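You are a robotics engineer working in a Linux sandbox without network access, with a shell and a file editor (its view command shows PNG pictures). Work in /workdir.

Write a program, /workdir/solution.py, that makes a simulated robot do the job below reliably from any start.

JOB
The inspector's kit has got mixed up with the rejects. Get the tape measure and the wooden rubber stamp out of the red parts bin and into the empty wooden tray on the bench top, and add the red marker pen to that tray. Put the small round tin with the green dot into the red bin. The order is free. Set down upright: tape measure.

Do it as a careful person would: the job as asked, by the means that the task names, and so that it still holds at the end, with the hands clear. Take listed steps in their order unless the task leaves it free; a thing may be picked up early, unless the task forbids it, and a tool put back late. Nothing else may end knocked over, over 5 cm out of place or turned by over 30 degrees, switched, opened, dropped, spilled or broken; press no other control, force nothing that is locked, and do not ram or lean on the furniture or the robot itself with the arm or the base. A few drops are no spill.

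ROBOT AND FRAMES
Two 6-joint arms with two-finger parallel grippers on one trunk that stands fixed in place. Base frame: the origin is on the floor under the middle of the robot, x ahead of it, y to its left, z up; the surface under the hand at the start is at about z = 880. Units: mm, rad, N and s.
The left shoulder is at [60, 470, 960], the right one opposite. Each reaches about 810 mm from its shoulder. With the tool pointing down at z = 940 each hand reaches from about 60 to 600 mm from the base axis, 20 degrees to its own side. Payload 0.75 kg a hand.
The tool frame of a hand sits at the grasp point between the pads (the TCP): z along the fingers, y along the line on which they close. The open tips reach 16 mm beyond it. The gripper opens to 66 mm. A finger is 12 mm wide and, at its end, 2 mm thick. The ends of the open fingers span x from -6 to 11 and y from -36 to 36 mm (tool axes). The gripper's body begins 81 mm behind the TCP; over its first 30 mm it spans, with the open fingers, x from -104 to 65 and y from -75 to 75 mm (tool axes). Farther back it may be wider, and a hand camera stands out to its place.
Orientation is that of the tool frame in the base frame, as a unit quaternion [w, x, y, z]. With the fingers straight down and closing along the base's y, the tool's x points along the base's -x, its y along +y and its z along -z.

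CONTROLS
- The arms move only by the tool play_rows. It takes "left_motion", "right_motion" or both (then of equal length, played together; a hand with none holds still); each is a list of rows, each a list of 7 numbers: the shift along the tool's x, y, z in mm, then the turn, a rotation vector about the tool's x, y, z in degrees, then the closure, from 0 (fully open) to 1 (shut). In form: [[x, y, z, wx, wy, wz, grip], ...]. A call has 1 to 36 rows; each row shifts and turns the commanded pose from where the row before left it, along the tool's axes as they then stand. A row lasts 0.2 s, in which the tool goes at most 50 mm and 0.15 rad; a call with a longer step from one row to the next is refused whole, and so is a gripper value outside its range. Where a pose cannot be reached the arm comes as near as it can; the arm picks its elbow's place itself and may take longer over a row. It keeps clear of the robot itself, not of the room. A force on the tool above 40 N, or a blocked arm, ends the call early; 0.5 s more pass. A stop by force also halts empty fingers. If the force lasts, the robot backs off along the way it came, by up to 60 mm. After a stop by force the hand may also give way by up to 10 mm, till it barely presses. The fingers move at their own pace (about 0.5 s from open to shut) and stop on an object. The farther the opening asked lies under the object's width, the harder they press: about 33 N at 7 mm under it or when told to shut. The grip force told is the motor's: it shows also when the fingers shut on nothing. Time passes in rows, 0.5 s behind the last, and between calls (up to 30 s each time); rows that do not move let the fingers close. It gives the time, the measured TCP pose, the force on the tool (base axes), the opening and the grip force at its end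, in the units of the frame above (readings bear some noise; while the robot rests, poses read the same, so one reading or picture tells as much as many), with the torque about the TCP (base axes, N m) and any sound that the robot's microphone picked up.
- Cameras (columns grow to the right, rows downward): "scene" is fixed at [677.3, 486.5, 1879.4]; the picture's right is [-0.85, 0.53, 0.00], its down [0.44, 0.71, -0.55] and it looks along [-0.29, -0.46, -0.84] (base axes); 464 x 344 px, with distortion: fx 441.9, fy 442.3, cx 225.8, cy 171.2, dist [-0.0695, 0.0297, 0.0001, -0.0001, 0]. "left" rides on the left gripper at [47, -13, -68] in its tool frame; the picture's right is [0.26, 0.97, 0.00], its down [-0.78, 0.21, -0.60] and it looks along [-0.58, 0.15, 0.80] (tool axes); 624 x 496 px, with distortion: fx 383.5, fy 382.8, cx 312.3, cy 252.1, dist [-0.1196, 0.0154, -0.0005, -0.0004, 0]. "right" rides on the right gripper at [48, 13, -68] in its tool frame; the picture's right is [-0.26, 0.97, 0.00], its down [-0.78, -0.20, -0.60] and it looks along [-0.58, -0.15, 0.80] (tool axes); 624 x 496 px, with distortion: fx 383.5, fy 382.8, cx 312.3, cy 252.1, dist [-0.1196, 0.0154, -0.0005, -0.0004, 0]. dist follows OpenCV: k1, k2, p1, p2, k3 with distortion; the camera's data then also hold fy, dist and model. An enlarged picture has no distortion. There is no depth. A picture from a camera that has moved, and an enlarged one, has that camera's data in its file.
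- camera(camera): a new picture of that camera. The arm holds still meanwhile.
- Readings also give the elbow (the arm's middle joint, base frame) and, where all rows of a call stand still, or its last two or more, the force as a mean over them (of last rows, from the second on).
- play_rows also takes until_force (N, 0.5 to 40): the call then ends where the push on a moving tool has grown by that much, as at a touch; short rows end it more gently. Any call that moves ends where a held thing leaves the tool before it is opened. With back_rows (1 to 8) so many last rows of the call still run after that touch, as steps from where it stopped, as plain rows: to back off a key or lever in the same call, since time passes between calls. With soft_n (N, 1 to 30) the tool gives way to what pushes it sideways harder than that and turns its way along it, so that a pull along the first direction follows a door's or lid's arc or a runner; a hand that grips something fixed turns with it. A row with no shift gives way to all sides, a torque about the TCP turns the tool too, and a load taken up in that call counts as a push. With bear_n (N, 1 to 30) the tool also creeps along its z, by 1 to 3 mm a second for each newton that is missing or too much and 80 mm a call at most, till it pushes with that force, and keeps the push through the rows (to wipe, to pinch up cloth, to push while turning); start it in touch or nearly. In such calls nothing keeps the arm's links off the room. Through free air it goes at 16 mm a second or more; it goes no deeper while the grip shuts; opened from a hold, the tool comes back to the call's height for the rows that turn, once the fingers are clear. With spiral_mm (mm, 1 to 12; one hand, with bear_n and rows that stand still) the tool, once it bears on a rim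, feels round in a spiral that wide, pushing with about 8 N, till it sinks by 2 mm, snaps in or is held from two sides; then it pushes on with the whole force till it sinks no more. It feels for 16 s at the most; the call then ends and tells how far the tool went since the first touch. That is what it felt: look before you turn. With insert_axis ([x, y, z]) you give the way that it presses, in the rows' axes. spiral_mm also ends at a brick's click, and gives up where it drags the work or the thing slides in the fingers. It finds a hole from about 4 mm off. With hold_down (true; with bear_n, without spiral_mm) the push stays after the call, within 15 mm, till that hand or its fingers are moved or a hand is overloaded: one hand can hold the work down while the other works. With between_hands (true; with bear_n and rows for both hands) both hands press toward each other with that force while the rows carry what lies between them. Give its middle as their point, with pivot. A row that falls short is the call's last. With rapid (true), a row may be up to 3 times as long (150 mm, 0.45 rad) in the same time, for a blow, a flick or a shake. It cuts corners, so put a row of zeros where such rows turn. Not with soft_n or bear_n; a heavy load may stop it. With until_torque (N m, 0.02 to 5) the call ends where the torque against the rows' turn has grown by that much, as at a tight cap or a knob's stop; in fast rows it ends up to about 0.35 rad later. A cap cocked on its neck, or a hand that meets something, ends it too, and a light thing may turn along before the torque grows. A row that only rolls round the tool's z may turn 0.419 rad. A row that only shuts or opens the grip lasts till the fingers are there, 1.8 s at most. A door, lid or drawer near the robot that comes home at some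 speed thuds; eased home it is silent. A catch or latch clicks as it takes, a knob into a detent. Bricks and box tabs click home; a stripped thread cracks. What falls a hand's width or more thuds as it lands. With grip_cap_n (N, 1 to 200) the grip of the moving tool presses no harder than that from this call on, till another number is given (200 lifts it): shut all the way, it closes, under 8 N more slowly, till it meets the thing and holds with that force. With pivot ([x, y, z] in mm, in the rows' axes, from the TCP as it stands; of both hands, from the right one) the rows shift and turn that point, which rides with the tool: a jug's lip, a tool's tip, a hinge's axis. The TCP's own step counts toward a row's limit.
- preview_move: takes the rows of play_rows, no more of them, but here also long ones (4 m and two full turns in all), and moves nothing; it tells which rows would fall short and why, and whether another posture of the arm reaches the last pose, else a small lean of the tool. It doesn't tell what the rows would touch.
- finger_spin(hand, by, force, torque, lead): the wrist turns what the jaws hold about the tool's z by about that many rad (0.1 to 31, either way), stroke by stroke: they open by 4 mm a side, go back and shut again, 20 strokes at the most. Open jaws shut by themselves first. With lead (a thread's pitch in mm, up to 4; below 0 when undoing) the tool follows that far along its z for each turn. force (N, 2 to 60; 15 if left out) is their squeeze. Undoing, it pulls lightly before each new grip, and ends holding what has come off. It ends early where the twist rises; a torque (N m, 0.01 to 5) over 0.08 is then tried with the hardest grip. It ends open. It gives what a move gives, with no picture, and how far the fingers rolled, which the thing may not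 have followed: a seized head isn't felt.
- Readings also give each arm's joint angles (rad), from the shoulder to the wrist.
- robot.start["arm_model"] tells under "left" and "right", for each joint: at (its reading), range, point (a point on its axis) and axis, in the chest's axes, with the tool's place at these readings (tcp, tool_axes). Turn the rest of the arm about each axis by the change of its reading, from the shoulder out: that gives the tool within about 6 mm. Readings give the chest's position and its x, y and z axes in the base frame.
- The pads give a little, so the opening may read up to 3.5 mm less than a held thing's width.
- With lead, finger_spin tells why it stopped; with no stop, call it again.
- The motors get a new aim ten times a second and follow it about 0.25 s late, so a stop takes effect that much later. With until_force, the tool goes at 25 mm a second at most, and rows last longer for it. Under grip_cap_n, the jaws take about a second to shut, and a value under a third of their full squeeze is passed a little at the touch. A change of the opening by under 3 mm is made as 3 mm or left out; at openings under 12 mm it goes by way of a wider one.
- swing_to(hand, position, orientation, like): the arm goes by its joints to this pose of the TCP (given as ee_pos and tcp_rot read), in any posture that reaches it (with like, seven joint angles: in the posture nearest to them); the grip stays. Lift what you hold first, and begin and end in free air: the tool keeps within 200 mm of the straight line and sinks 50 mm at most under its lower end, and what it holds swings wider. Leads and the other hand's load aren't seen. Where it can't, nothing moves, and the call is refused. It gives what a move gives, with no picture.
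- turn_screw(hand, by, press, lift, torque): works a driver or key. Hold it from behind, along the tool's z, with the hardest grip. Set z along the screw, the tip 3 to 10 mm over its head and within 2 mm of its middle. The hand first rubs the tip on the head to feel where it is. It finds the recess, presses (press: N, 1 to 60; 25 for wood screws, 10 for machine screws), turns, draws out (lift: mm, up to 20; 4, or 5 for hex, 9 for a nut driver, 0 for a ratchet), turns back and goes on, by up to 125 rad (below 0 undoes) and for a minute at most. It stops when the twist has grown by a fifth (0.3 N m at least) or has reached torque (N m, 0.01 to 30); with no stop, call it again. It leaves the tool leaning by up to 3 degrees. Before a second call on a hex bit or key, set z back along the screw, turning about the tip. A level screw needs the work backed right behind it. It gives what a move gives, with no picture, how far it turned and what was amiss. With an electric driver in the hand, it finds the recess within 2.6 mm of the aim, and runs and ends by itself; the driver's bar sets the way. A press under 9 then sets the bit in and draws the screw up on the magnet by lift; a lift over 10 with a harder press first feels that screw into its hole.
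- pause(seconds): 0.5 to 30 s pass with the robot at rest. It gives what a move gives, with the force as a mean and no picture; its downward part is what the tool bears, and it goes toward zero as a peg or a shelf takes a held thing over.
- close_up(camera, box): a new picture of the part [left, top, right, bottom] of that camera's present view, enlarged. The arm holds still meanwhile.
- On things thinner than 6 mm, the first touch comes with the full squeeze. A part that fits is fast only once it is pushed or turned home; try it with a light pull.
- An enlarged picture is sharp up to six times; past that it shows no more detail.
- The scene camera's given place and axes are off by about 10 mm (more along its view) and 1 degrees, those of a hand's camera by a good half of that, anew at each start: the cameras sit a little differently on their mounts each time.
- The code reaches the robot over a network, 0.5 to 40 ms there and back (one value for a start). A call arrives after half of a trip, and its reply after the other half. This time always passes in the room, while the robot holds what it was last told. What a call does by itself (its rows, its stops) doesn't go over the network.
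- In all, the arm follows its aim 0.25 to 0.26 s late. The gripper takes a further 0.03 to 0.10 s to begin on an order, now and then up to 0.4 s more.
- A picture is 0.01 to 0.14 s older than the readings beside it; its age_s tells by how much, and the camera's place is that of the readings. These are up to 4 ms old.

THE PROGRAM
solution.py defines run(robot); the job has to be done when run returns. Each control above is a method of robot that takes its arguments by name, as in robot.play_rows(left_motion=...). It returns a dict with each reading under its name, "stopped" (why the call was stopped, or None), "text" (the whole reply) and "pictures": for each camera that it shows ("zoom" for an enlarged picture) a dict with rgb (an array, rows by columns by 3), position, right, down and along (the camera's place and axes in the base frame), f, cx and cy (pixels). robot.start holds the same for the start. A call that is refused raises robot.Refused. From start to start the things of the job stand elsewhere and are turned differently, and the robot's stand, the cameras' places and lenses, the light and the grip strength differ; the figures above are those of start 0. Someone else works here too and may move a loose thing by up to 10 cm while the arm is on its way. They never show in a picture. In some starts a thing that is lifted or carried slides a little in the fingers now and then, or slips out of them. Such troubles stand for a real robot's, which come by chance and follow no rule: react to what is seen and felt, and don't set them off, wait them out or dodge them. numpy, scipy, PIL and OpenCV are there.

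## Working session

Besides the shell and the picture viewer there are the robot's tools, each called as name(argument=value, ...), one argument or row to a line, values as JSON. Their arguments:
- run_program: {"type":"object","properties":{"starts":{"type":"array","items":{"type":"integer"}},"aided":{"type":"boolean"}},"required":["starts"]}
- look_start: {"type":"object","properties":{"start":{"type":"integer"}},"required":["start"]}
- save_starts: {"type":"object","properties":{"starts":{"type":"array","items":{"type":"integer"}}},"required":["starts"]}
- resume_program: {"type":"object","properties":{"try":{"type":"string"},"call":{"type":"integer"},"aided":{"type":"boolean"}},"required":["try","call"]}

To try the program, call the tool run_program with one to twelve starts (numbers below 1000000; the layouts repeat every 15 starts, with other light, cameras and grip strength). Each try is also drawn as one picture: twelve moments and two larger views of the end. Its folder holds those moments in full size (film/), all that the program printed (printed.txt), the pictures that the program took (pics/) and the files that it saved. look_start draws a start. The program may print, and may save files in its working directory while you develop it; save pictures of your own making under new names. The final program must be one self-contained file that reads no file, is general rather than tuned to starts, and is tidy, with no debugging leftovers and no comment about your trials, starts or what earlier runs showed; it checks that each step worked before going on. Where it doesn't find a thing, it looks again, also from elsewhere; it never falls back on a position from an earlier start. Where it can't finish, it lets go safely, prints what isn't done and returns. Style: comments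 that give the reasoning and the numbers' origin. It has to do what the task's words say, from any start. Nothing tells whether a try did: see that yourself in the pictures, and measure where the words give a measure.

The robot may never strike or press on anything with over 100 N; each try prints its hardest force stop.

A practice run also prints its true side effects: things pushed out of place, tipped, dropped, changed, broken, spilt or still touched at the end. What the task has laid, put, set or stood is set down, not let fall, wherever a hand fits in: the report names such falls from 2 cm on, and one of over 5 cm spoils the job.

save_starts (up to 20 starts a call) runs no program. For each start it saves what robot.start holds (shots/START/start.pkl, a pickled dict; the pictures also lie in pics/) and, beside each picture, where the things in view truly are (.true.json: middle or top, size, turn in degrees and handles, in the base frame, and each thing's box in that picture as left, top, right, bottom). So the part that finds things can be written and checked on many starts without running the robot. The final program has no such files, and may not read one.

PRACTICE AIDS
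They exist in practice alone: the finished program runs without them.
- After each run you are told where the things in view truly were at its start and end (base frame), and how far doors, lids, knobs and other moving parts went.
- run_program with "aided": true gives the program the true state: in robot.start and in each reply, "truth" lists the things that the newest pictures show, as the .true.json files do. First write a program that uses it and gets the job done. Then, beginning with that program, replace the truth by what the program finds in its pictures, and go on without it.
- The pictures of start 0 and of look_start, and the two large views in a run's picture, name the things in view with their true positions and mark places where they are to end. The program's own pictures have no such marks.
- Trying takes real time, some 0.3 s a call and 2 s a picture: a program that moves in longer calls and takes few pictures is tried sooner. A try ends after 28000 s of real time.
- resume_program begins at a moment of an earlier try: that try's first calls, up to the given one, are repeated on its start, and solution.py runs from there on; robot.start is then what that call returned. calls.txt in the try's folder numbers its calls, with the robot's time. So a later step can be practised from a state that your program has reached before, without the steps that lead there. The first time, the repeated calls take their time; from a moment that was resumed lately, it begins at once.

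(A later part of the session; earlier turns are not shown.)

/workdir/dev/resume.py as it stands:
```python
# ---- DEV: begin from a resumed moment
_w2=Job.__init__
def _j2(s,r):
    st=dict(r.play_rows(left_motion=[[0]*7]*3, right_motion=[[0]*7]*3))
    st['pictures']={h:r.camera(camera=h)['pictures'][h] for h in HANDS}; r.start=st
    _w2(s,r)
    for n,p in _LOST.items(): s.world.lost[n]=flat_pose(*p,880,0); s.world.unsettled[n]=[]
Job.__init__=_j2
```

```bash
cd /workdir; cat src/35_find.py; cat dev/t82.py; cat dev/stage_rim.py
```

```text
# ----------------------------------------------------------------------------- finding things

Verdict = namedtuple("Verdict", "score frame quality share")
NOTHING = Verdict(-np.inf, None, 0, 0)
# Qualities (up to 3): empty places stay under the first, look-alikes under the second.
PLAUSIBLE = 0.5
CONVINCING = {"bin": 1.0, "tray": 0.8, "tape": 1.15, "stamp": 0.8, "pen": 1.0, "tin": 0.7}
# The turns to search, where not all are: a parts bin has its open front toward the worker.
YAWS = {"bin": range(-60, 61, 30), "tray": range(0, 180, 30)}


def bodies_of(name, frame):
    return [apply(frame, solid.corners) for solid in SHAPES[name]]


def middle_of(name, frame):
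    return apply(frame, MIDDLES[name][None])[0]


def evidence_for(view, name, poses, anchor):
    """For each of the thing's colours, how far each pixel speaks for (up to 1) or against (down
    to -1) such a part being there. What the known ground shows anyway says nothing for it."""
    m = view.maps
    if name in LANDMARKS:
        colour = SHAPES[name][0].colour
        return {colour: 2 * m[colour] - 1, "label": 0 * m[colour]}
    others = {other: view.mask(bodies_of(other, frame), 2)
              for other, frame in poses.items() if other != name}
    nowhere = np.zeros_like(view.valid)
    in_bin, in_tray = others.pop("bin", nowhere), others.pop("tray", nowhere)
    contained = in_bin | in_tray
    bench = view.mask([apply(anchor, box((BENCH_FRONT, 150), (-800, 500), [0]))])
    bench &= ~view.mask([apply(anchor, EQUIPMENT[0].corners)])
    taken = np.any([~(contained | bench), *others.values()], axis=0)
    plain, blue = m["plain"], m["blue"]
    dark = m["dark"] * (1 - 0.4 * np.maximum(m["red"], m["wood"]))  # not just ground in shadow
    foreign = np.where(contained, 2 * plain - 1, plain - 1)  # grey says nothing on the bench
    glossy = np.minimum(1.3 * dark, 1)  # under the lamp, the black case looks mid-grey
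    case = 2 * np.max([glossy, blue, plain * contained], axis=0) - 1
    evidence = {
        "case": case - blue / 2,
        "face": case / 2 + blue,
        "knob": 2 * np.maximum(dark, 0.7 * plain * contained) - 1 - 2 * blue,
        "block": np.minimum(2 * np.maximum(m["wood"], plain * in_bin) - 1, ~in_tray | in_bin),
        "cap": np.minimum(2 * m["red"] - 1, ~in_bin),
        "barrel": foreign + (1 - 2 * dark) * plain / 4,
        "dot": 2 * m["green"] - 1,
        "metal": foreign + m["warm"] * plain * ~contained - m["green"],
    }
    return {solid.colour: np.clip(evidence[solid.colour], -1, ~taken) for solid in SHAPES[name]}


def blobs(view, evidence, part, count=3):
    """Pixels where a patch of the part's size stands out, best first. They are looked for on a
    plan of the bench in 3 mm cells, where that size is the same everywhere."""
    x, y = np.meshgrid(np.arange(150, 600, 3.0), np.arange(-620, 620, 3.0))
    points = np.stack([x, y, np.full(x.shape, BENCH_Z + part.corners[:, 2].mean())], -1)
    pixels = view.project(points)
    plan = view.sample(np.maximum(evidence, 0) * view.free, pixels)
    size = np.sort(np.ptp(part.corners, axis=0))[1] / 3
    contrast = cv2.GaussianBlur(plan, (0, 0), size / 4) - cv2.GaussianBlur(plan, (0, 0), size)
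    peaks = (contrast > 0.1) & (contrast == cv2.dilate(contrast, np.ones((int(size) + 9,) * 2)))
    return pixels[peaks][np.argsort(-contrast[peaks])[:count]]


class Matcher:
    """Scores poses of a thing by painting its parts over the evidence in a window that reaches
    span mm beyond the given poses. The window has 200 cells along its longer side at the most."""

    def __init__(self, view, name, evidence, frames, span, hidden):
        self.view, self.name = view, name
        self.splits = np.cumsum([len(solid.corners) for solid in SHAPES[name]])[:-1]
        # Unless it faces up, the tin's dot is mostly out of sight, and the metal has to tell.
        self.colours = list(evidence)[::-1 if name == "tin" and frames[0][2, 2] < 0.9 else 1]
        self.labels = [3 + self.colours.index(solid.colour) for solid in SHAPES[name]]
        pixels = view.project(apply(np.array(frames), CORNERS[name])).reshape(-1, 2)
        per_mm = view.f / max(view.in_camera(middle_of(name, frames[0]))[2], 60)
        margin, size = span * per_mm + 10, np.array(view.valid.shape[::-1])
        self.origin = np.clip(pixels.min(0) - margin, -size / 2, size)
        extent = np.clip(pixels.max(0) + margin, self.origin + 20, 1.5 * size) - self.origin
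        self.scale = min(200 / extent.max(), 1.5)
        self.shape = tuple((extent[::-1] * self.scale).astype(int))
        # Layer 0 is unpainted. Layer 1 is a halo round the thing, where its main colour must end.
        # Layer 2 is its outline, which must lie on an edge within the shapes' error of 1.5 mm.
        # Layers 3 and 4 are its main and its second colour.
        main, second = (evidence[colour] for colour in self.colours)
        on_edge = np.exp(-(view.to_edge / (0.7 + 0.8 * per_mm + 0.7 / self.scale)) ** 2)
        layers = np.array([
            cv2.warpAffine((layer * (view.free & ~hidden)).astype(np.float32),
                           np.c_[np.eye(2), -self.origin] * self.scale, self.shape[::-1]).ravel()
            for layer in (1, -np.maximum(main, 0), 2 * on_edge - 1, main, second)])
        self.seen, self.layers = layers[0], layers

    def paint(self, frame):
        """The cells that the thing covers in a pose, and the layer that each of them shows."""
        points = apply(frame, CORNERS[self.name])
        depths = np.split(self.view.in_camera(points)[:, 2], self.splits)
        rims = []
        for part, depth in zip(np.split(points, self.splits), depths):
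            part = part if depth.min() > 12 else self.view.silhouette(part)
            pixels = -np.ones((1, 2)) * 999 if part is None else self.view.project(part)
            rims.append(cv2.convexHull(((pixels - self.origin) * self.scale * 8).astype(np.int32)))
        label = np.zeros(self.shape, np.uint8)
        cv2.polylines(label, rims, True, 1, thickness=10, shift=3)
        cv2.polylines(label, rims, True, 2, thickness=2, shift=3)
        for k in np.argsort([-depth.mean() for depth in depths]):
            cv2.fillConvexPoly(label, rims[k], self.labels[k], shift=3)
        cells = np.flatnonzero(label)
        return cells, label.ravel()[cells]

    def score(self, frame):
        """The evidence for a pose. Each layer counts by its mean, so that a large shadow does
        not outweigh a small coloured part; only parts that are very small count less."""
        cells, labels = self.paint(frame)
        sums, sizes = (np.bincount(labels, w, 5) for w in (self.layers[labels, cells], None))
        sizes[3:] += sizes[3:].sum() // 8
        return sums / (sizes + 1) @ (0, 0.3, 0.5, 1, 0.7)

    def climb(self, frame, moves, step):
        """The best pose that is reached by the moves, each a function of pose and step."""
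        best = self.score(frame)
        for _ in range(8):
            before = best
            for move in moves:
                for tried in (move(frame, step), move(frame, -step)):
                    score = self.score(tried)
                    if score > best:
                        frame, best = tried, score
                        break
            if best == before:
                break
        return best, frame

    def search(self, frames, moves, step, finest=0.5):
        """Climbs from the best few poses in ever finer steps, dropping half of them each time."""
        frames = sorted(frames, key=self.score)[-8:]
        while step >= finest:
            climbed = sorted((self.climb(frame, moves, step) for frame in frames),
                             key=lambda result: -result[0])
            frames, step = [frame for _, frame in climbed[:(len(climbed) + 1) // 2]], step / 2
        return self.judge(frames[0])

    def judge(self, frame):
        """Whether the evidence bears a pose out, and what share of the thing is in sight. The
        limits lie between the means found at the things' places and those at empty places."""
        cells, labels = self.paint(frame)
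        sums, seen, sizes = (np.bincount(labels, weights, 5) for weights in (
            self.layers[labels, cells], self.seen[cells], None))
        halo, edges, main, second = sums[1:] / (seen[1:] + 1)
        # The containers and the tin's dot are told by their colour alone. Its bare underside has
        # no second colour, and has to stand out from what is round it instead.
        if self.colours[0] in ("red", "wood", "dot"):
            quality = 2 * main
        else:
            quality = edges + main + (1.5 * halo if self.colours[0] == "metal" else second)
        quality *= main > -0.15 and second > -0.35
        share = min(seen[3:].sum() / (sizes[3:].sum() + 1), 1.5 * seen[3] / (sizes[3] + 1))
        return Verdict(self.score(frame), frame, quality, share)


"""Tracks the unsettled tape through recorded looks, as World.sight would."""
from common import *
import cat, sys, os
from multiprocessing import Pool
RUNS='021_start16 023_start16 024_start16 025_start16 032_start227 033_start227 034_start227 037_start244 040_start300 041_start300 042_start244 043_start300 044_start300 045_start230 045_start242 045_start245 045_start246 045_start247 045_start248 046_start230 047_start230 051_start332'.split()+os.environ.get('MORE','').split()
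def cases(run):
    f=f'/workdir/dev/seq_{run}.pkl'
    if os.path.exists(f): return pickle.load(open(f,'rb'))
    C=pickle.load(open(f'/workdir/runs/{run}/calls.pkl','rb')); out=[]
    for i,(k,kw,r) in enumerate(C):
        if k!='world': continue
        n,h,gap,st=kw[0]; reply=C[i-1][2]
        try: d=pickle.loads(st)
        except Exception: continue
        t=d.get('truth',{}).get('tape')
        if not t or d.get('carrying') or 'bin' not in d['poses'] or 'tray' not in d['poses'] or 'told_mounts' not in d: continue
        if t[2]>20 or 'tape' in d.get('unsettled',()): out.append(dict(run=run,n=n,hand=h,gap=gap,world=st,pic=reply['pictures'][h],t=t,truth=d['truth']))
    pickle.dump(out,open(f,'wb')); return out
def wrap(a,m=180): return (a+m/2)%m-m/2
def job(run):
    out=[]; last=None; rel=None; views=[]; t0=time.process_time(); count=0
    cf=f'/workdir/dev/cand_{run}.pkl'; cache=pickle.load(open(cf,'rb')) if os.path.exists(cf) else {}
    for r in cases(run):
        c,yaw,tilt,_=r['t']
        if c[2]<870: continue
        w,v=revive(r); px=v.project(np.array([c],float))[0]
        if not(-40<px[0]<750 and -60<px[1]<620 and v.in_camera(np.array(c,float))[2]>20): continue
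        count+=1
        if count>(12 if run in('043_start300','046_start230') else 99): break
        def cand(view,name,stance,evidence,w=w,n=r['n']):
            key=(n,stance.round(2).tobytes())
            if key not in cache: cache[key]=[World.refine(w,view,name,f,evidence).frame for f in World.candidates(w,view,name,stance,evidence)]
            return cache[key]
        def find(view,name,w=w):
            evidence,verdicts=evidence_for(view,name,w.poses,w.anchor),[NOTHING]
            for k,stance in enumerate([np.eye(3)]+FALLEN[name]):
                for frame in cand(view,name,stance,evidence):
                    vd=w.matcher(view,name,[frame],24,evidence).judge(frame)
                    if vd.share>.6 and w.is_possible(name,frame): verdicts.append(vd._replace(score=vd.score-.15*(k>0)))
            best=w.best_of(name,verdicts)
            return best if best.quality>CONVINCING[name] else NOTHING
        w.find=find
        if not hasattr(w,'bin_to_anchor'): w.bin_to_anchor=np.eye(4)
        if last is None or np.linalg.norm(np.subtract(c,last[0]))>6 or abs(wrap(yaw-last[1],360))>10 or abs(tilt-last[2])>10: rel=None; views=[]
        last=r['t']; w.poses.pop('tape',None); w.lost.pop('tape',None); w.unsettled={'tape':views}
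        if rel is None: w.lost['tape']=flat_pose(*c[:2],880,0)
        else: w.poses['tape']=w.poses['bin']@rel
        before=w.poses.get('tape'); seen=w.sight(v,'tape'); f=w.poses.get('tape'); rel=None if f is None else inv(w.poses['bin'])@f
        px=v.project(np.array([c],float))[0]; vis=20<px[0]<690 and 20<px[1]<560
        if f is None: out.append((run,r['n'],'none',vis,tilt,0,0,False)); continue
        if not seen: continue
        off=w.poses['bin'][:2,3]-r['truth']['bin'][0][:2] if 'bin' in r['truth'] else np.zeros(2)
        m=middle_of('tape',f); e=min(np.linalg.norm(m[:2]-c[:2]-off*k) for k in(0,.5,1)); et=np.degrees(np.arccos(f[2,2].clip(-1,1)))
        jump=before is not None and (distance(before,f)>20 or angle_between(before,f)>.35)
        out.append((run,r['n'],'ok' if abs(et-tilt)<20 else f'as{et:.0f}',vis,tilt,e,abs(wrap(np.degrees(yaw_of(f))-yaw)),jump))
    pickle.dump(cache,open(cf,'wb')); print(run,count,end='; ',flush=True,file=sys.stderr)
    return out,time.process_time()-t0
def report(verbose=True):
    with Pool(2) as p: R=p.map(job,RUNS,1)
    A=[x for o,t in R for x in o]; ok=[x for x in A if x[2]=='ok']
    if verbose:
        for o,t in R:
            if o: print(o[0][0],' '.join(f"{x[1]}:"+(x[2]+('' if x[3] else '-') if x[2]!='ok' else f"{x[5]:.0f}/{x[6]:.0f}")+'!'*int(x[7]) for x in o))
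    print(f"n {len(A)} wrong stance {sum(x[2][0]=='a' for x in A)} missed {sum(x[2]=='none' and x[3] for x in A)} jumps {sum(x[7] for x in A)} pos>8 {sum(x[5]>8 for x in ok)} mean {np.mean([x[5] for x in ok]):.1f} yaw>10 {sum(x[6]>10 for x in ok)} mean {np.mean([x[6] for x in ok]):.1f} cpu {sum(t for o,t in R):.0f}s",flush=True)
if __name__=='__main__': report()
# ---- DEV: stands the tin on its rim, then treats it as dropped
STAGES=(('tin',),)
_nm=Job.next_move; _put=Job.put; _rng=np.random.default_rng()
def _stage(s):
    if getattr(s,'staged',0): return _nm(s)
    s.survey(['tin']); w=s.world; moves=[]
    grip=plain_grip(52.0,FULL_GAP,LENGTHWISE+np.pi/2,{(0,0,7.5):0}); P=Planner(w,'tin')
    for yaw in np.radians(np.arange(0,180,30)):
        f=flat_pose(*w.poses['tin'][:3,3],yaw)
        spots,c=P.bench_spots(pose(about(0,np.pi/2),f[:3,3]),['left']); spots,c=spots[::3],c[::3]
        moves.append((P.best_move(f,spots,c+6*_rng.random(len(c)),grip),f))
    m,f=min(moves,key=lambda x:x[0].cost); w.poses['tin']=f; s.staging=1; _say('STAGE',m.cost,m.spot[:3,3]); return m
def _put2(s,hand):
    if not getattr(s,'staging',0): return _put(s,hand)
    arm=s.arms[hand]; m=arm.carrying; s.go(hand,raised(s.spot()@m.grasp,32),within=3); s.release(arm,s.spot())
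    s.staging=0; s.staged=1; s.world.disturb('tin'); s.world.lost['tin']=flat_pose(*s.spot()[:2,3]+_rng.normal(0,40,2),880,0); _say('STAGED')
    for o in list(s.outlooks(['tin']))[:_VIEWS]:
        if o[0]=='left': s.go(*o); s.arms['left'].look()
Job.next_move=_stage; Job.put=_put2; _VIEWS=13
```

```bash
cd /workdir; ls runs | tail -15; sed -n 385,425p runs/050_start332/calls.txt | cut -c1-170; cat runs/050_start332/printed.txt; cat mkr.sh; cat dev/trace.py
```

```text
049_start326
049_start327
049_start328
049_start329
050_start329
050_start330
050_start331
050_start332
050_start333
050_start334
050_start335
050_start336
050_start337
050_start338
051_start332
385 997.5 s play_rows
386 997.5 s camera
387 999.6 s play_rows
388 1006.1 s play_rows
389 1012.8 s play_rows
390 1013.8 s play_rows
391 1013.8 s camera
392 1015.8 s play_rows
393 1022.5 s play_rows
394 1026.0 s play_rows
395 1026.9 s play_rows
396 1027.8 s play_rows
397 1027.8 s camera
398 1030.7 s play_rows
399 1034.0 s play_rows
400 1037.4 s play_rows
401 1038.3 s play_rows
402 1038.4 s camera
403 1049.0 s play_rows
404 1052.6 s play_rows
405 1060.1 s play_rows
406 1060.1 s camera
407 1066.8 s play_rows
408 1074.1 s play_rows
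409 1081.6 s play_rows
410 1082.6 s play_rows
411 1083.5 s play_rows
412 1083.5 s camera
413 1090.9 s play_rows
414 1098.5 s play_rows
415 1102.5 s play_rows
416 1103.4 s play_rows
417 1103.4 s camera
418 1106.0 s play_rows
419 1110.0 s play_rows
420 1110.0 s camera
421 1112.8 s play_rows
422 1113.9 s play_rows
423 1113.9 s camera
424 1119.8 s play_rows
425 1120.8 s play_rows
the marker pen lies otherwise than planned for
the marker pen is not where it was
the tape measure slipped out of the fingers
the tape measure slipped out of the fingers
the tape measure lies otherwise than planned for
the tape measure lies otherwise than planned for
the tape measure lies otherwise than planned for
the rubber stamp is not where it was
the tape measure lies otherwise than planned for
the tape measure is not between the fingers
the tape measure lies otherwise than planned for
the tape measure lies otherwise than planned for
the tape measure lies otherwise than planned for
the tin slipped out of the fingers
the tin slipped out of the fingers
Not done: the tape measure was not seen in its place in the tray.
Not done: the tin was not seen in its place in the bin.
#!/bin/bash
# dev build that begins from a resumed moment; $1 = python dict of lost things, $2 = extra python
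cd /workdir; (cat src/*.py dev/trace.py; echo "_LOST=$1"; cat dev/resume.py; echo "$2") > solution.py; python3 -m py_compile solution.py && wc -l solution.py


# ======================================================================= DEV ONLY
import pickle as _pk, time as _time, traceback as _tb, os as _os
_TN={'tape':'tape','stamp':'stamp','pen':'marker','tin':'desiccant','bin':'reject bin','tray':'empty wooden'}
_log=open('trace.txt','w'); _calls=[]; _state={'n':0,'truth':{},'pic':0}
np.set_printoptions(suppress=True,linewidth=220,precision=1)
def _say(*a): print(f"[{_state['n']}]",*a,file=_log,flush=True)
def _desc(t): return f"{t[:3,3].round(1)} yaw{(np.degrees(np.arctan2(t[1,1],t[0,1]))+90)%360-180:.0f} lean{-np.degrees(np.arcsin(t[2,0])):.0f} side{np.degrees(np.arcsin(t[2,1])):.0f}"
def _inhand(t,r):
    for h,a in _state.get('arms',{}).items():
        if a.carrying and _TN[a.carrying.name] in t['name'] and h+'_ee_pos' in r:
            T=a.world.true_tool(h,told_pose(r,h))@inv(a.carrying.grasp); m=middle_of(a.carrying.name,T)
            return ['| held-model',(np.array(t['centre'])-m).round(),f"tilt {np.degrees(np.arccos(min(T[2,2],1))):.0f} gap {r[h+'_finger_gap']}"]
    return []
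_wrapped_job=Job.__init__
def _jinit(s,r): _wrapped_job(s,r); _state['arms']=s.arms
Job.__init__=_jinit
class _Robot:
    def __init__(s,r): s.r=r; s.start=r.start; s.Refused=r.Refused; _calls.append(('start',None,r.start))
    def __getattr__(s,k):
        def f(**kw):
            _state['n']+=1; r=getattr(s.r,k)(**kw); _calls.append((k,kw,r))
            if r.get('stopped'): _say('STOPPED',r['stopped'][:110])
            for l in r['text'].split('\n'):
                if not any(l.startswith(p) for p in('time','left_','right_','chest','left joints','right joints','stops so far','stopped in')) and l.strip() and k!='camera': _say('TEXT',l[:200])
            if r.get('truth'):
                for t in r['truth']:
                    for n,key in _TN.items():
                        if key in t['name'] and 'centre' in t:
                            v=(t['centre'],t['yaw'],t['tilt'],t['foot_top_z'][0])
                            if _state['truth'].get(n)!=v: _say('   TRUTH',n,*v,*_inhand(t,r))
                            _state['truth'][n]=v
            return r
        return f
def _wrap(cls,name,before=None,after=None):
    old=getattr(cls,name)
    def new(s,*a,**k):
        if before: before(s,*a,**k)
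        try: r=old(s,*a,**k)
        except Setback as e:
            if not getattr(e,'told',0): _say('SETBACK',name,e); e.told=1
            raise
        if after: after(s,r,*a,**k)
        return r
    setattr(cls,name,new)
def _flush():
    if 'view' not in _state: return
    v,w,n=_state.pop('view'); im=((255*np.clip(v.rgb[:,:,::-1]/255.,0,1)**0.7).astype(np.uint8)*v.valid[...,None]).copy()
    for name,f in _state.get('poses',{}).items():
        for u in v.project(v.outline(bodies_of(name,f),4)[0]): cv2.circle(im,tuple(np.round(u).astype(int).tolist()),1,(0,255,0),-1)
    cv2.putText(im,f'{n} {v.hand}',(8,26),0,0.9,(0,255,255),2); _os.makedirs('ov',exist_ok=True); cv2.imwrite(f'ov/{n:04d}.jpg',im)
def _looked(s,v):
    _flush(); w=s.world; _state['view']=(v,w,_state['n']); _state['poses']=dict(w.poses); fit=getattr(w,'fit',np.zeros(1))
    _say('look',s.hand,_desc(s.tool),f'gap {s.gap} n={len(fit)} med={np.median(abs(fit)) if len(fit) else 0:.2f}',*[f"{n} {w.poses[n][:2,3].round(1)} {np.degrees(yaw_of(w.poses[n])):.0f}" if n in w.poses else 'NO '+n for n in LANDMARKS])
    pk=[(_state['n'],s.hand,s.gap,_pk.dumps({**{k:x for k,x in vars(w).items() if k not in('best','first_pictures')},'unsettled':{k:[] for k in w.unsettled},'told':s.told,'carrying':s.carrying and (s.carrying.cost,s.carrying.name,s.carrying.hand,s.carrying.grasp,s.carrying.spot),'truth':dict(_state['truth'])}))]; _calls.append(('world',pk,None))
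def _sighted(s,r,v,name,*a,**k):
    f=s.poses.get(name); _state['poses']=dict(s.poses)
    if r: _say('   sight',name,middle_of(name,f).round(1),f'{np.degrees(yaw_of(f)):.0f} tilt {np.degrees(np.arccos(min(f[2,2],1))):.0f}',_state.pop('q',''),_state.pop('found',''))
    elif f is None: _say('   missing',name)
    _state.pop('q',''); _state.pop('found','')
_wrap(Arm,'look',after=_looked); _wrap(World,'sight',after=_sighted)
_wrap(World,'refine',after=lambda s,r,*a:_state.setdefault('q',f'q{r.quality:.2f} s{r.share:.2f}'))
_wrap(World,'find',after=lambda s,r,*a:_state.update(found=f'FOUND q{r.quality:.2f}' if r.frame is not None else ''))
_wrap(World,'has_moved',after=lambda s,r,v,n:r and _say('MOVED',n))
_wrap(World,'enter_landmark',after=lambda s,r,v,nm,*a:(_say('landmarks',*[f"{n} {s.poses[n][:2,3].round(1)} {np.degrees(yaw_of(s.poses[n])):.0f}" for n in LANDMARKS if n in s.poses]),_state.pop('q',''),_state.pop('found','')))
_wrap(Arm,'reach',lambda s,*a,**k:_state.update(m=_state['n']),lambda s,r,p,*a,**k:_say('move',s.hand,_desc(p[-1]),'err',(s.tool[:3,3]-p[-1][:3,3]).round(1),f"{np.degrees(angle_between(s.tool,p[-1])):.1f}deg calls {_state['n']-_state['m']} gap {s.gap} F",np.round(s.readings[s.hand+'_contact_force'])))
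_wrap(Arm,'set_opening',after=lambda s,r,o:_say('opening',s.hand,o,'->',s.gap,s.readings[s.hand+'_finger_force']))
_wrap(Job,'pick'); _wrap(Job,'drag',lambda s,m:_say('=== DRAG')); _wrap(Job,'home_in',lambda s,m:_say('=== PICK',m.name,m.hand,f'cost {m.cost:.0f} z{apply(m.grasp,PAD[None])[0,2]:.0f} spot',m.spot[:3,3])); _wrap(Job,'put',lambda s,h:_say('=== PUT',h))
_wrap(Arm,'touch_down',after=lambda s,r,g,*a:(_say('touch',s.hand,'err',(s.tool[:3,3]-g[:3,3]).round(1),f"{np.degrees(angle_between(s.tool,g)):.1f}deg"),))
_wrap(Job,'free_hands'); _wrap(Job,'next_move'); _wrap(Job,'wind_up',lambda s:_say('=== END')); _wrap(Job,'look_from')
_run=run
def run(robot):
    t=_time.time()
    try: _run(_Robot(robot))
    except Exception: _say(_tb.format_exc()); print(_tb.format_exc()[-600:])
    finally:
        _flush(); _say('end',round(_time.time()-t),'s'); _pk.dump(_calls,open('calls.pkl','wb'))
```

```bash
cd /workdir; cat dev/resume.py; ./mkr.sh "{'tin':(400,330)}" "STAGES=(('tin',),)"
```

```text
# ---- DEV: begin from a resumed moment
_w2=Job.__init__
def _j2(s,r):
    st=dict(r.play_rows(left_motion=[[0]*7]*3, right_motion=[[0]*7]*3))
    st['pictures']={h:r.camera(camera=h)['pictures'][h] for h in HANDS}; r.start=st
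    _w2(s,r)
    for n,p in _LOST.items(): s.world.lost[n]=flat_pose(*p,880,0); s.world.unsettled[n]=[]
Job.__init__=_j2
1937 solution.py
```

resume_program(
  try="050_start332",
  call=404,
  aided=true,
)

```text
start 332: the program ran to its end; ended at 1160 s after 58 calls; force stops 3, the hardest at 59 N; side effects: tape measure tipped; tape measure was dropped, not set down; picture: runs/052_start332/film.png
truly, at the start (base frame, mm): tape measure middle [380.0, 120.0, 917.0], turned -90.0 degrees; wooden tray top [395.0, -69.0, 884.0], turned 76.0 degrees; rubber stamp middle [465.0, 120.0, 923.0], turned -90.0 degrees; marker pen middle [305.0, -327.0, 889.0], turned -4.0 degrees; green-dot desiccant tin middle [329.0, 369.0, 887.0], turned -78.0 degrees; reject bin top [420.0, 120.0, 884.0], turned -90.0 degrees; reject bin middle [420.0, 120.0, 942.0], turned -90.0 degrees; brass cartridge middle [592.0, -510.0, 893.0], turned 3.0 degrees; empty wooden tray middle [395.0, -69.0, 893.0], turned 76.0 degrees; brass cartridge middle [614.0, -510.0, 893.0], turned 3.0 degrees; right bench drawer middle [399.0, -400.0, 752.0], slid to 0.0 (shut 0.0, open 360.0); bench scale tare button middle [561.0, 420.0, 944.0], slid to -0.0 (shut 0.0, open 2.0); brass cartridge middle [635.0, -510.0, 893.0], turned 3.0 degrees; brass cartridge middle [657.0, -510.0, 893.0], turned 3.0 degrees
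truly, at the end (base frame, mm): tape measure middle [404.0, 141.0, 900.0], turned -54.0 degrees; wooden tray top [395.0, -69.0, 884.0], turned 76.0 degrees; rubber stamp middle [349.0, -26.0, 928.0], turned 167.0 degrees; marker pen middle [384.0, -90.0, 899.0], turned -14.0 degrees; green-dot desiccant tin middle [452.0, 99.0, 891.0], turned -106.0 degrees; reject bin top [415.0, 118.0, 884.0], turned -90.0 degrees; bench scale tare button middle [561.0, 420.0, 944.0], slid to -0.0 (shut 0.0, open 2.0); brass cartridge middle [592.0, -510.0, 893.0], turned 3.0 degrees; brass cartridge middle [614.0, -510.0, 893.0], turned 3.0 degrees; reject bin middle [415.0, 118.0, 942.0], turned -90.0 degrees; left bench drawer middle [399.0, 500.0, 752.0], slid to 0.0 (shut 0.0, open 360.0); brass cartridge middle [635.0, -510.0, 893.0], turned 3.0 degrees; right bench drawer middle [399.0, -400.0, 752.0], slid to 0.0 (shut 0.0, open 360.0); brass cartridge middle [592.0, -250.0, 897.0], turned 3.0 degrees; brass cartridge middle [657.0, -510.0, 893.0], turned 3.0 degrees; metal frame middle [700.0, -250.0, 1045.0], turned -90.0 degrees
truly, parts that move: right bench drawer slides from 0 (shut) to 360 (open) mm: 0 at the start, 0 to 0 on the way, 0 at the end; bench scale tare button slides from 0 (shut) to 2 (open) mm: -0 at the start, -0 to -0 on the way, -0 at the end; left bench drawer slides from 0 (shut) to 360 (open) mm: 0 at the start, 0 to 0 on the way, 0 at the end
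Not done: the tape measure was not seen in its place in the tray.
```

```bash
cd /workdir; cut -c1-190 runs/052_start332/trace.txt | grep -v "TRUTH \(bin\|tray\|pen\|stamp\)" | head -90
```

```text
[1]    TRUTH tape [408.0, 143.0, 900.0] -54.0 90 884.0
[1]    TRUTH tin [384.0, 345.0, 887.0] -57.0 0 880.0
[4] move left [ 320.  350. 1135.] yaw0 lean0 side0 err [-0.8 -2.3  0.3] 0.6deg calls 1 gap 66.1 F [14. -6.  9.]
[5] landmarks
[5] landmarks
[5] look left [ 319.2  347.7 1135.3] yaw-0 lean1 side-0 gap 66.1 n=1 med=0.00 NO bin NO tray
[6] move left [ 319.2  347.7 1150. ] yaw-0 lean1 side-0 err [-2.5  0.7 -0.9] 0.2deg calls 1 gap 66.1 F [-12.   6. -13.]
[7] move left [ 320.  430. 1150.] yaw-75 lean0 side0 err [-0.5 -1.2  2.8] 0.4deg calls 1 gap 66.1 F [13. -3. 11.]
[8] landmarks bin [432.  121.9] 3
[8] landmarks bin [432.  121.9] 3
[8] look left [ 316.8  423.2 1153.9] yaw-75 lean2 side-1 gap 66.1 n=1 med=0.00 bin [432.  121.9] 3 NO tray
[9] move right [ 320.  -450.  1156.3] yaw75 lean-0 side-0 err [-3.6 -0.1  0.7] 0.5deg calls 1 gap 65.4 F [13.  2.  9.]
[10] move right [ 320. -450. 1150.] yaw75 lean0 side0 err [-1.   0.   1.3] 0.3deg calls 1 gap 65.4 F [ 1. -1.  8.]
[11] landmarks bin [423.9 119.9] 2 tray [401.4 -68. ] -13
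[11] look right [ 318.7 -448.5 1151.5] yaw74 lean1 side0 gap 65.4 n=1 med=0.00 bin [423.9 119.9] 2 tray [401.4 -68. ] -13
[11]    sight pen [388.8 -89.6 898. ] -11 tilt 0 q2.53 s1.00 FOUND q2.53
[11]    missing tape
[11]    sight stamp [354. -28. 928.] 170 tilt 0 q1.06 s1.00 FOUND q1.06
[11]    missing tin
[12] move left [ 343.9  139.9 1154.3] yaw-0 lean-0 side-0 err [ 4.1  1.3 -2.1] 0.9deg calls 1 gap 66.1 F [-17.  20. -20.]
[13] move left [ 343.9  139.9 1135. ] yaw0 lean0 side0 err [ 0.7 -0.8 -1.4] 0.2deg calls 1 gap 66.1 F [ 18. -21.  16.]
[14] look left [ 350.6  143.7 1132.8] yaw-1 lean-0 side0 gap 66.1 n=1 med=0.00 bin [418.9 121.6] 1 tray [395.8 -67.8] -13
[14]    sight pen [385.4 -87.5 898. ] -17 tilt 0 q2.33 s0.44 
[14]    sight stamp [349.9 -27.1 928. ] 170 tilt 0 q1.03 s0.62 
[14]    sight tape [400.  145.  917.5] -84 tilt 0 q1.85 s1.00 FOUND q1.85
[14]    sight tin [380. 346. 887.] 0 tilt 0 q1.95 s1.00 FOUND q1.95
[14] === PICK tin left cost 46 z7 spot [449.2 106.2 884. ]
[15] move left [ 382.   345.5 1132.8] yaw-15 lean10 side0 err [-2.2 -0.   0.6] 0.8deg calls 1 gap 66.1 F [14. -8. 11.]
[16] move left [382.  345.5 954. ] yaw-15 lean10 side0 err [ 0.  -0.2 -0.4] 0.5deg calls 1 gap 66.1 F [ 4. -0.  7.]
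[17] look left [382.  345.3 953.6] yaw-15 lean10 side0 gap 66.1 n=1 med=0.00 bin [418.9 121.6] 1 tray [395.8 -67.8] -13
[17]    sight tin [382. 345. 887.] 0 tilt 0 q1.92 s1.00 FOUND q1.91
[18] opening left 66.0 -> 66.1 0.0
[20] move left [384.  344.5 913. ] yaw-15 lean10 side0 err [ 0.5  0.9 -1.6] 0.3deg calls 2 gap 66.1 F [ 1. -1.  6.]
[22] move left [384.  344.5 899. ] yaw-15 lean10 side0 err [ 0.1 -0.5  0.1] 0.4deg calls 2 gap 66.1 F [ 3. -1.  8.]
[23] look left [384.1 344.  899.1] yaw-15 lean10 side-0 gap 66.1 n=1 med=0.00 bin [418.9 121.6] 1 tray [395.8 -67.8] -13
[23]    sight tin [382.  345.5 887. ] 0 tilt 0 q1.80 s0.99 FOUND q1.84
[24]    TRUTH tin [383.0, 344.0, 887.0] -57.0 1 880.0
[24] opening left 0 -> 49.8 32.7
[25]    TRUTH tin [380.0, 343.0, 908.0] -57.0 1 901.0 | held-model [ 2. -1.  1.] tilt 1 gap 49.8
[25] move left [383.5 343.9 923.2] yaw-15 lean10 side-0 err [-3.2 -0.8 -3.9] 0.9deg calls 1 gap 49.8 F [ -0.   1. -11.]
[26]    TRUTH tin [409.0, 345.0, 910.0] -57.0 1 902.0 | held-model [ 1. -0.  1.] tilt 1 gap 49.8
[26] move left [410.3 343.6 919.3] yaw-15 lean9 side0 err [-0.6  1.4  1.9] 0.6deg calls 1 gap 49.8 F [-14.   5.  -4.]
[26] === PUT left
[27]    TRUTH tin [411.0, 345.0, 1041.0] -57.0 1 1033.0 | held-model [ 2. -1.  1.] tilt 1 gap 49.8
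[27] move left [ 409.7  345.  1055. ] yaw-15 lean10 side-0 err [ 1.7  0.5 -2.8] 0.7deg calls 1 gap 49.8 F [ -0.   1. -12.]
[28]    TRUTH tin [452.0, 103.0, 1049.0] -101.0 0 1042.0 | held-model [ 1. -2.  2.] tilt 1 gap 49.8
[28] move left [ 450.3  104.5 1055. ] yaw-59 lean10 side0 err [ 1.8 -1.1  4.2] 0.9deg calls 1 gap 49.8 F [-22.  21. -14.]
[29]    TRUTH tin [450.0, 106.0, 929.0] -101.0 1 921.0 | held-model [ 1. -1.  2.] tilt 0 gap 49.8
[30]    TRUTH tin [450.0, 105.0, 925.0] -101.0 1 917.0 | held-model [ 1. -2.  2.] tilt 0 gap 49.8
[30] move left [450.3 104.5 935. ] yaw-59 lean10 side0 err [-0.4  0.4  0.4] 0.2deg calls 2 gap 49.8 F [ 4. -3.  7.]
[31] look left [449.9 104.8 935.5] yaw-59 lean10 side0 gap 49.8 n=1 med=0.00 bin [418.9 121.6] 1 tray [395.8 -67.8] -13
[32]    TRUTH tin [451.0, 101.0, 913.0] -107.0 24 892.0 | held-model [ 1. -2.  2.] tilt 1 gap 49.0
[33]    TRUTH tin [451.0, 101.0, 910.0] -110.0 31 885.0 | held-model [ 0. -2.  3.] tilt 1 gap 49.0
[34]    TRUTH tin [452.0, 100.0, 905.0] -112.0 38 877.0 | held-model [ 1. -3.  3.] tilt 1 gap 49.0
[35]    TRUTH tin [452.0, 100.0, 904.0] -112.0 37 877.0 | held-model [ 1. -2.  2.] tilt 2 gap 49.0
[36]    TRUTH tin [453.0, 100.0, 903.0] -110.0 32 878.0 | held-model [ 1. -2.  3.] tilt 2 gap 49.0
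[37]    TRUTH tin [453.0, 100.0, 901.0] -108.0 27 879.0 | held-model [ 0. -1.  3.] tilt 2 gap 49.0
[38]    TRUTH tin [453.0, 100.0, 900.0] -107.0 24 879.0 | held-model [ 0. -1.  4.] tilt 2 gap 49.0
[39]    TRUTH tape [407.0, 143.0, 900.0] -55.0 90 884.0
[39]    TRUTH tin [453.0, 100.0, 895.0] -105.0 9 882.0 | held-model [-0. -1.  5.] tilt 2 gap 49.0
[41]    TRUTH tin [454.0, 100.0, 895.0] -105.0 9 882.0 | held-model [ 0. -0.  5.] tilt 3 gap 49.0
[42] touch left err [ 4.2 -5.4 -0.9] 2.7deg
[43]    TRUTH tape [404.0, 141.0, 900.0] -54.0 90 884.0
[43]    TRUTH tin [452.0, 99.0, 891.0] -106.0 0 884.0
[43] opening left 66.0 -> 65.7 0.1
[44] move left [457.4 101.7 967.2] yaw-58 lean13 side0 err [-1.7  0.5 -6.9] 0.6deg calls 1 gap 66.1 F [ -2.   3. -10.]
[45] opening left 66.0 -> 66.1 0.1
[46] look left [455.7 102.1 960.9] yaw-58 lean12 side0 gap 66.1 n=1 med=0.00 bin [418.9 121.6] 1 tray [395.8 -67.8] -13
[46]    sight tin [449.2 101.2 891. ] -44 tilt 0 q1.17 s0.98 
[47] move left [ 455.7  102.1 1135. ] yaw-58 lean21 side2 err [ 0.1 -1.3 -3. ] 1.0deg calls 1 gap 66.1 F [ -2.   2. -10.]
[48] move left [ 338.9  141.6 1135. ] yaw0 lean0 side0 err [-0.3 -0.6  2.9] 1.5deg calls 1 gap 66.1 F [ 13. -15.   9.]
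[49] look left [ 338.6  141.2 1138.3] yaw-0 lean1 side-1 gap 66.1 n=1 med=0.00 bin [417.8 120.6] 1 tray [395.8 -67.6] -13
[49]    sight pen [387.8 -89.8 898. ] -13 tilt 0 q2.51 s0.68 
[49]    sight tape [395.4 151.5 917.5] -82 tilt 0 q1.85 s1.00 
[49]    sight stamp [351.4 -27.  928. ] 170 tilt 0 q0.99 s0.73 
[49]    sight tin [451.6 102.6 891. ] -44 tilt 0 q1.36 s1.00 
[50] move left [ 338.6  141.2 1150. ] yaw-0 lean1 side-1 err [-1.1  0.9  0.2] 0.3deg calls 1 gap 66.1 F [-15.  20. -18.]
[51] move left [ 320.  430. 1150.] yaw-75 lean0 side0 err [-2.3 -0.4 -3.5] 1.3deg calls 1 gap 66.1 F [14. -4. 10.]
[53] move right [ 315.8  -87.6 1149.9] yaw0 lean2 side3 err [ 0.8 -0.7 -4.5] 0.4deg calls 2 gap 65.4 F [ -8. -12. -12.]
[54] move right [ 315.8  -87.6 1135. ] yaw0 lean0 side0 err [-1.7 -0.9  5.2] 0.6deg calls 1 gap 65.4 F [-15. -22. -19.]
[55] look right [ 315.7  -93.4 1141. ] yaw0 lean0 side-0 gap 65.4 n=1 med=0.00 bin [413.6 118.3] 0 tray [391.2 -69.7] -14
[55]    sight pen [381.  -91.8 898. ] -14 tilt 0 q2.40 s1.00 
[55]    sight tape [401.6 126.4 917.5] -94 tilt 0 q1.79 s0.51 
[55]    sight stamp [347.2 -25.7 928. ] 174 tilt 0 q1.21 s1.00 
[55] === END
[57] move right [ 315.7  -93.4 1150. ] yaw0 lean1 side1 err [ 0.2  0.8 -2.6] 0.6deg calls 2 gap 65.4 F [12. 19. 16.]
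[58] move right [ 320. -450. 1150.] yaw75 lean0 side0 err [ 2.1 -5.1  2.1] 1.4deg calls 1 gap 65.4 F [7. 2. 4.]
[58] end 154 s
```

```bash
cd /workdir; wc -l runs/050_start332/calls.txt; ls runs/050_start332/pics | tail -40 | tr '\n' ' '; tail -3 runs/050_start332/calls.txt; ls runs/050_start332/
```

```text
664 runs/050_start332/calls.txt
625_right.json 625_right.png 630_left.json 630_left.png 635_right.json 635_right.png 640_left.json 640_left.png 645_right.json 645_right.png 653_left.json 653_left.png 656_left.json 656_left.png 659_right.json 659_right.png 663_left.json 663_left.png 668_right.json 668_right.png 673_left.json 673_left.png 678_right.json 678_right.png 684_left.json 684_left.png 689_right.json 689_right.png 694_left.json 694_left.png 699_right.json 699_right.png 703_left.json 703_left.png 708_right.json 708_right.png 715_left.json 715_left.png 720_right.json 720_right.png 662 1771.0 s camera
663 1773.3 s play_rows
664 1778.0 s play_rows
calls.txt
film
film.png
pics
printed.txt
solution.py
```

```bash
cd /workdir; grep -n camera runs/050_start332/calls.txt | awk '{print $1}' | cut -d: -f1 | tail -60 | tr '\n' ' '; ls runs/050_start332/pics/*.png | tail -60 | xargs -n1 basename | tr '\n' ' '; cat dev/sheet.py
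```

```text
386 391 397 402 406 412 417 420 423 427 432 437 442 447 452 457 462 468 472 477 480 483 486 491 496 501 506 511 516 521 527 532 537 540 542 545 550 555 560 565 570 575 580 585 590 597 600 603 607 612 617 622 627 632 637 642 646 651 657 662 433_left.png 438_right.png 444_left.png 450_right.png 454_left.png 460_right.png 466_left.png 469_left.png 472_right.png 476_left.png 481_right.png 486_left.png 492_right.png 497_left.png 502_right.png 507_left.png 513_right.png 519_left.png 523_right.png 528_left.png 531_left.png 534_right.png 538_left.png 543_right.png 548_left.png 553_right.png 558_left.png 564_right.png 569_left.png 574_right.png 580_left.png 585_right.png 591_left.png 594_left.png 596_right.png 599_left.png 604_right.png 609_left.png 614_right.png 620_left.png 625_right.png 630_left.png 635_right.png 640_left.png 645_right.png 653_left.png 656_left.png 659_right.png 663_left.png 668_right.png 673_left.png 678_right.png 684_left.png 689_right.png 694_left.png 699_right.png 703_left.png 708_right.png 715_left.png 720_right.png import sys
from PIL import Image, ImageDraw
import numpy as np
run,cols,w=sys.argv[1],int(sys.argv[2]),int(sys.argv[3]); names=sys.argv[4:]; h=w*496//624
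W=Image.new('RGB',(w*cols,h*(-(-len(names)//cols))))
import glob
for i,n in enumerate(names):
    f=glob.glob(f'/workdir/runs/{run}/pics/{n}_*.png')[0]
    im=Image.fromarray((255*(np.array(Image.open(f).convert('RGB'))/255.)**0.7).astype(np.uint8)).resize((w,h)); ImageDraw.Draw(im).text((4,4),n,fill=(255,255,0)); W.paste(im,((i%cols)*w,(i//cols)*h))
W.save('/workdir/viz/sheet.png')
```

```bash
cd /workdir; python3 dev/sheet.py 050_start332 3 420 433 444 454 466 469 476
```

```text
(no output)
```

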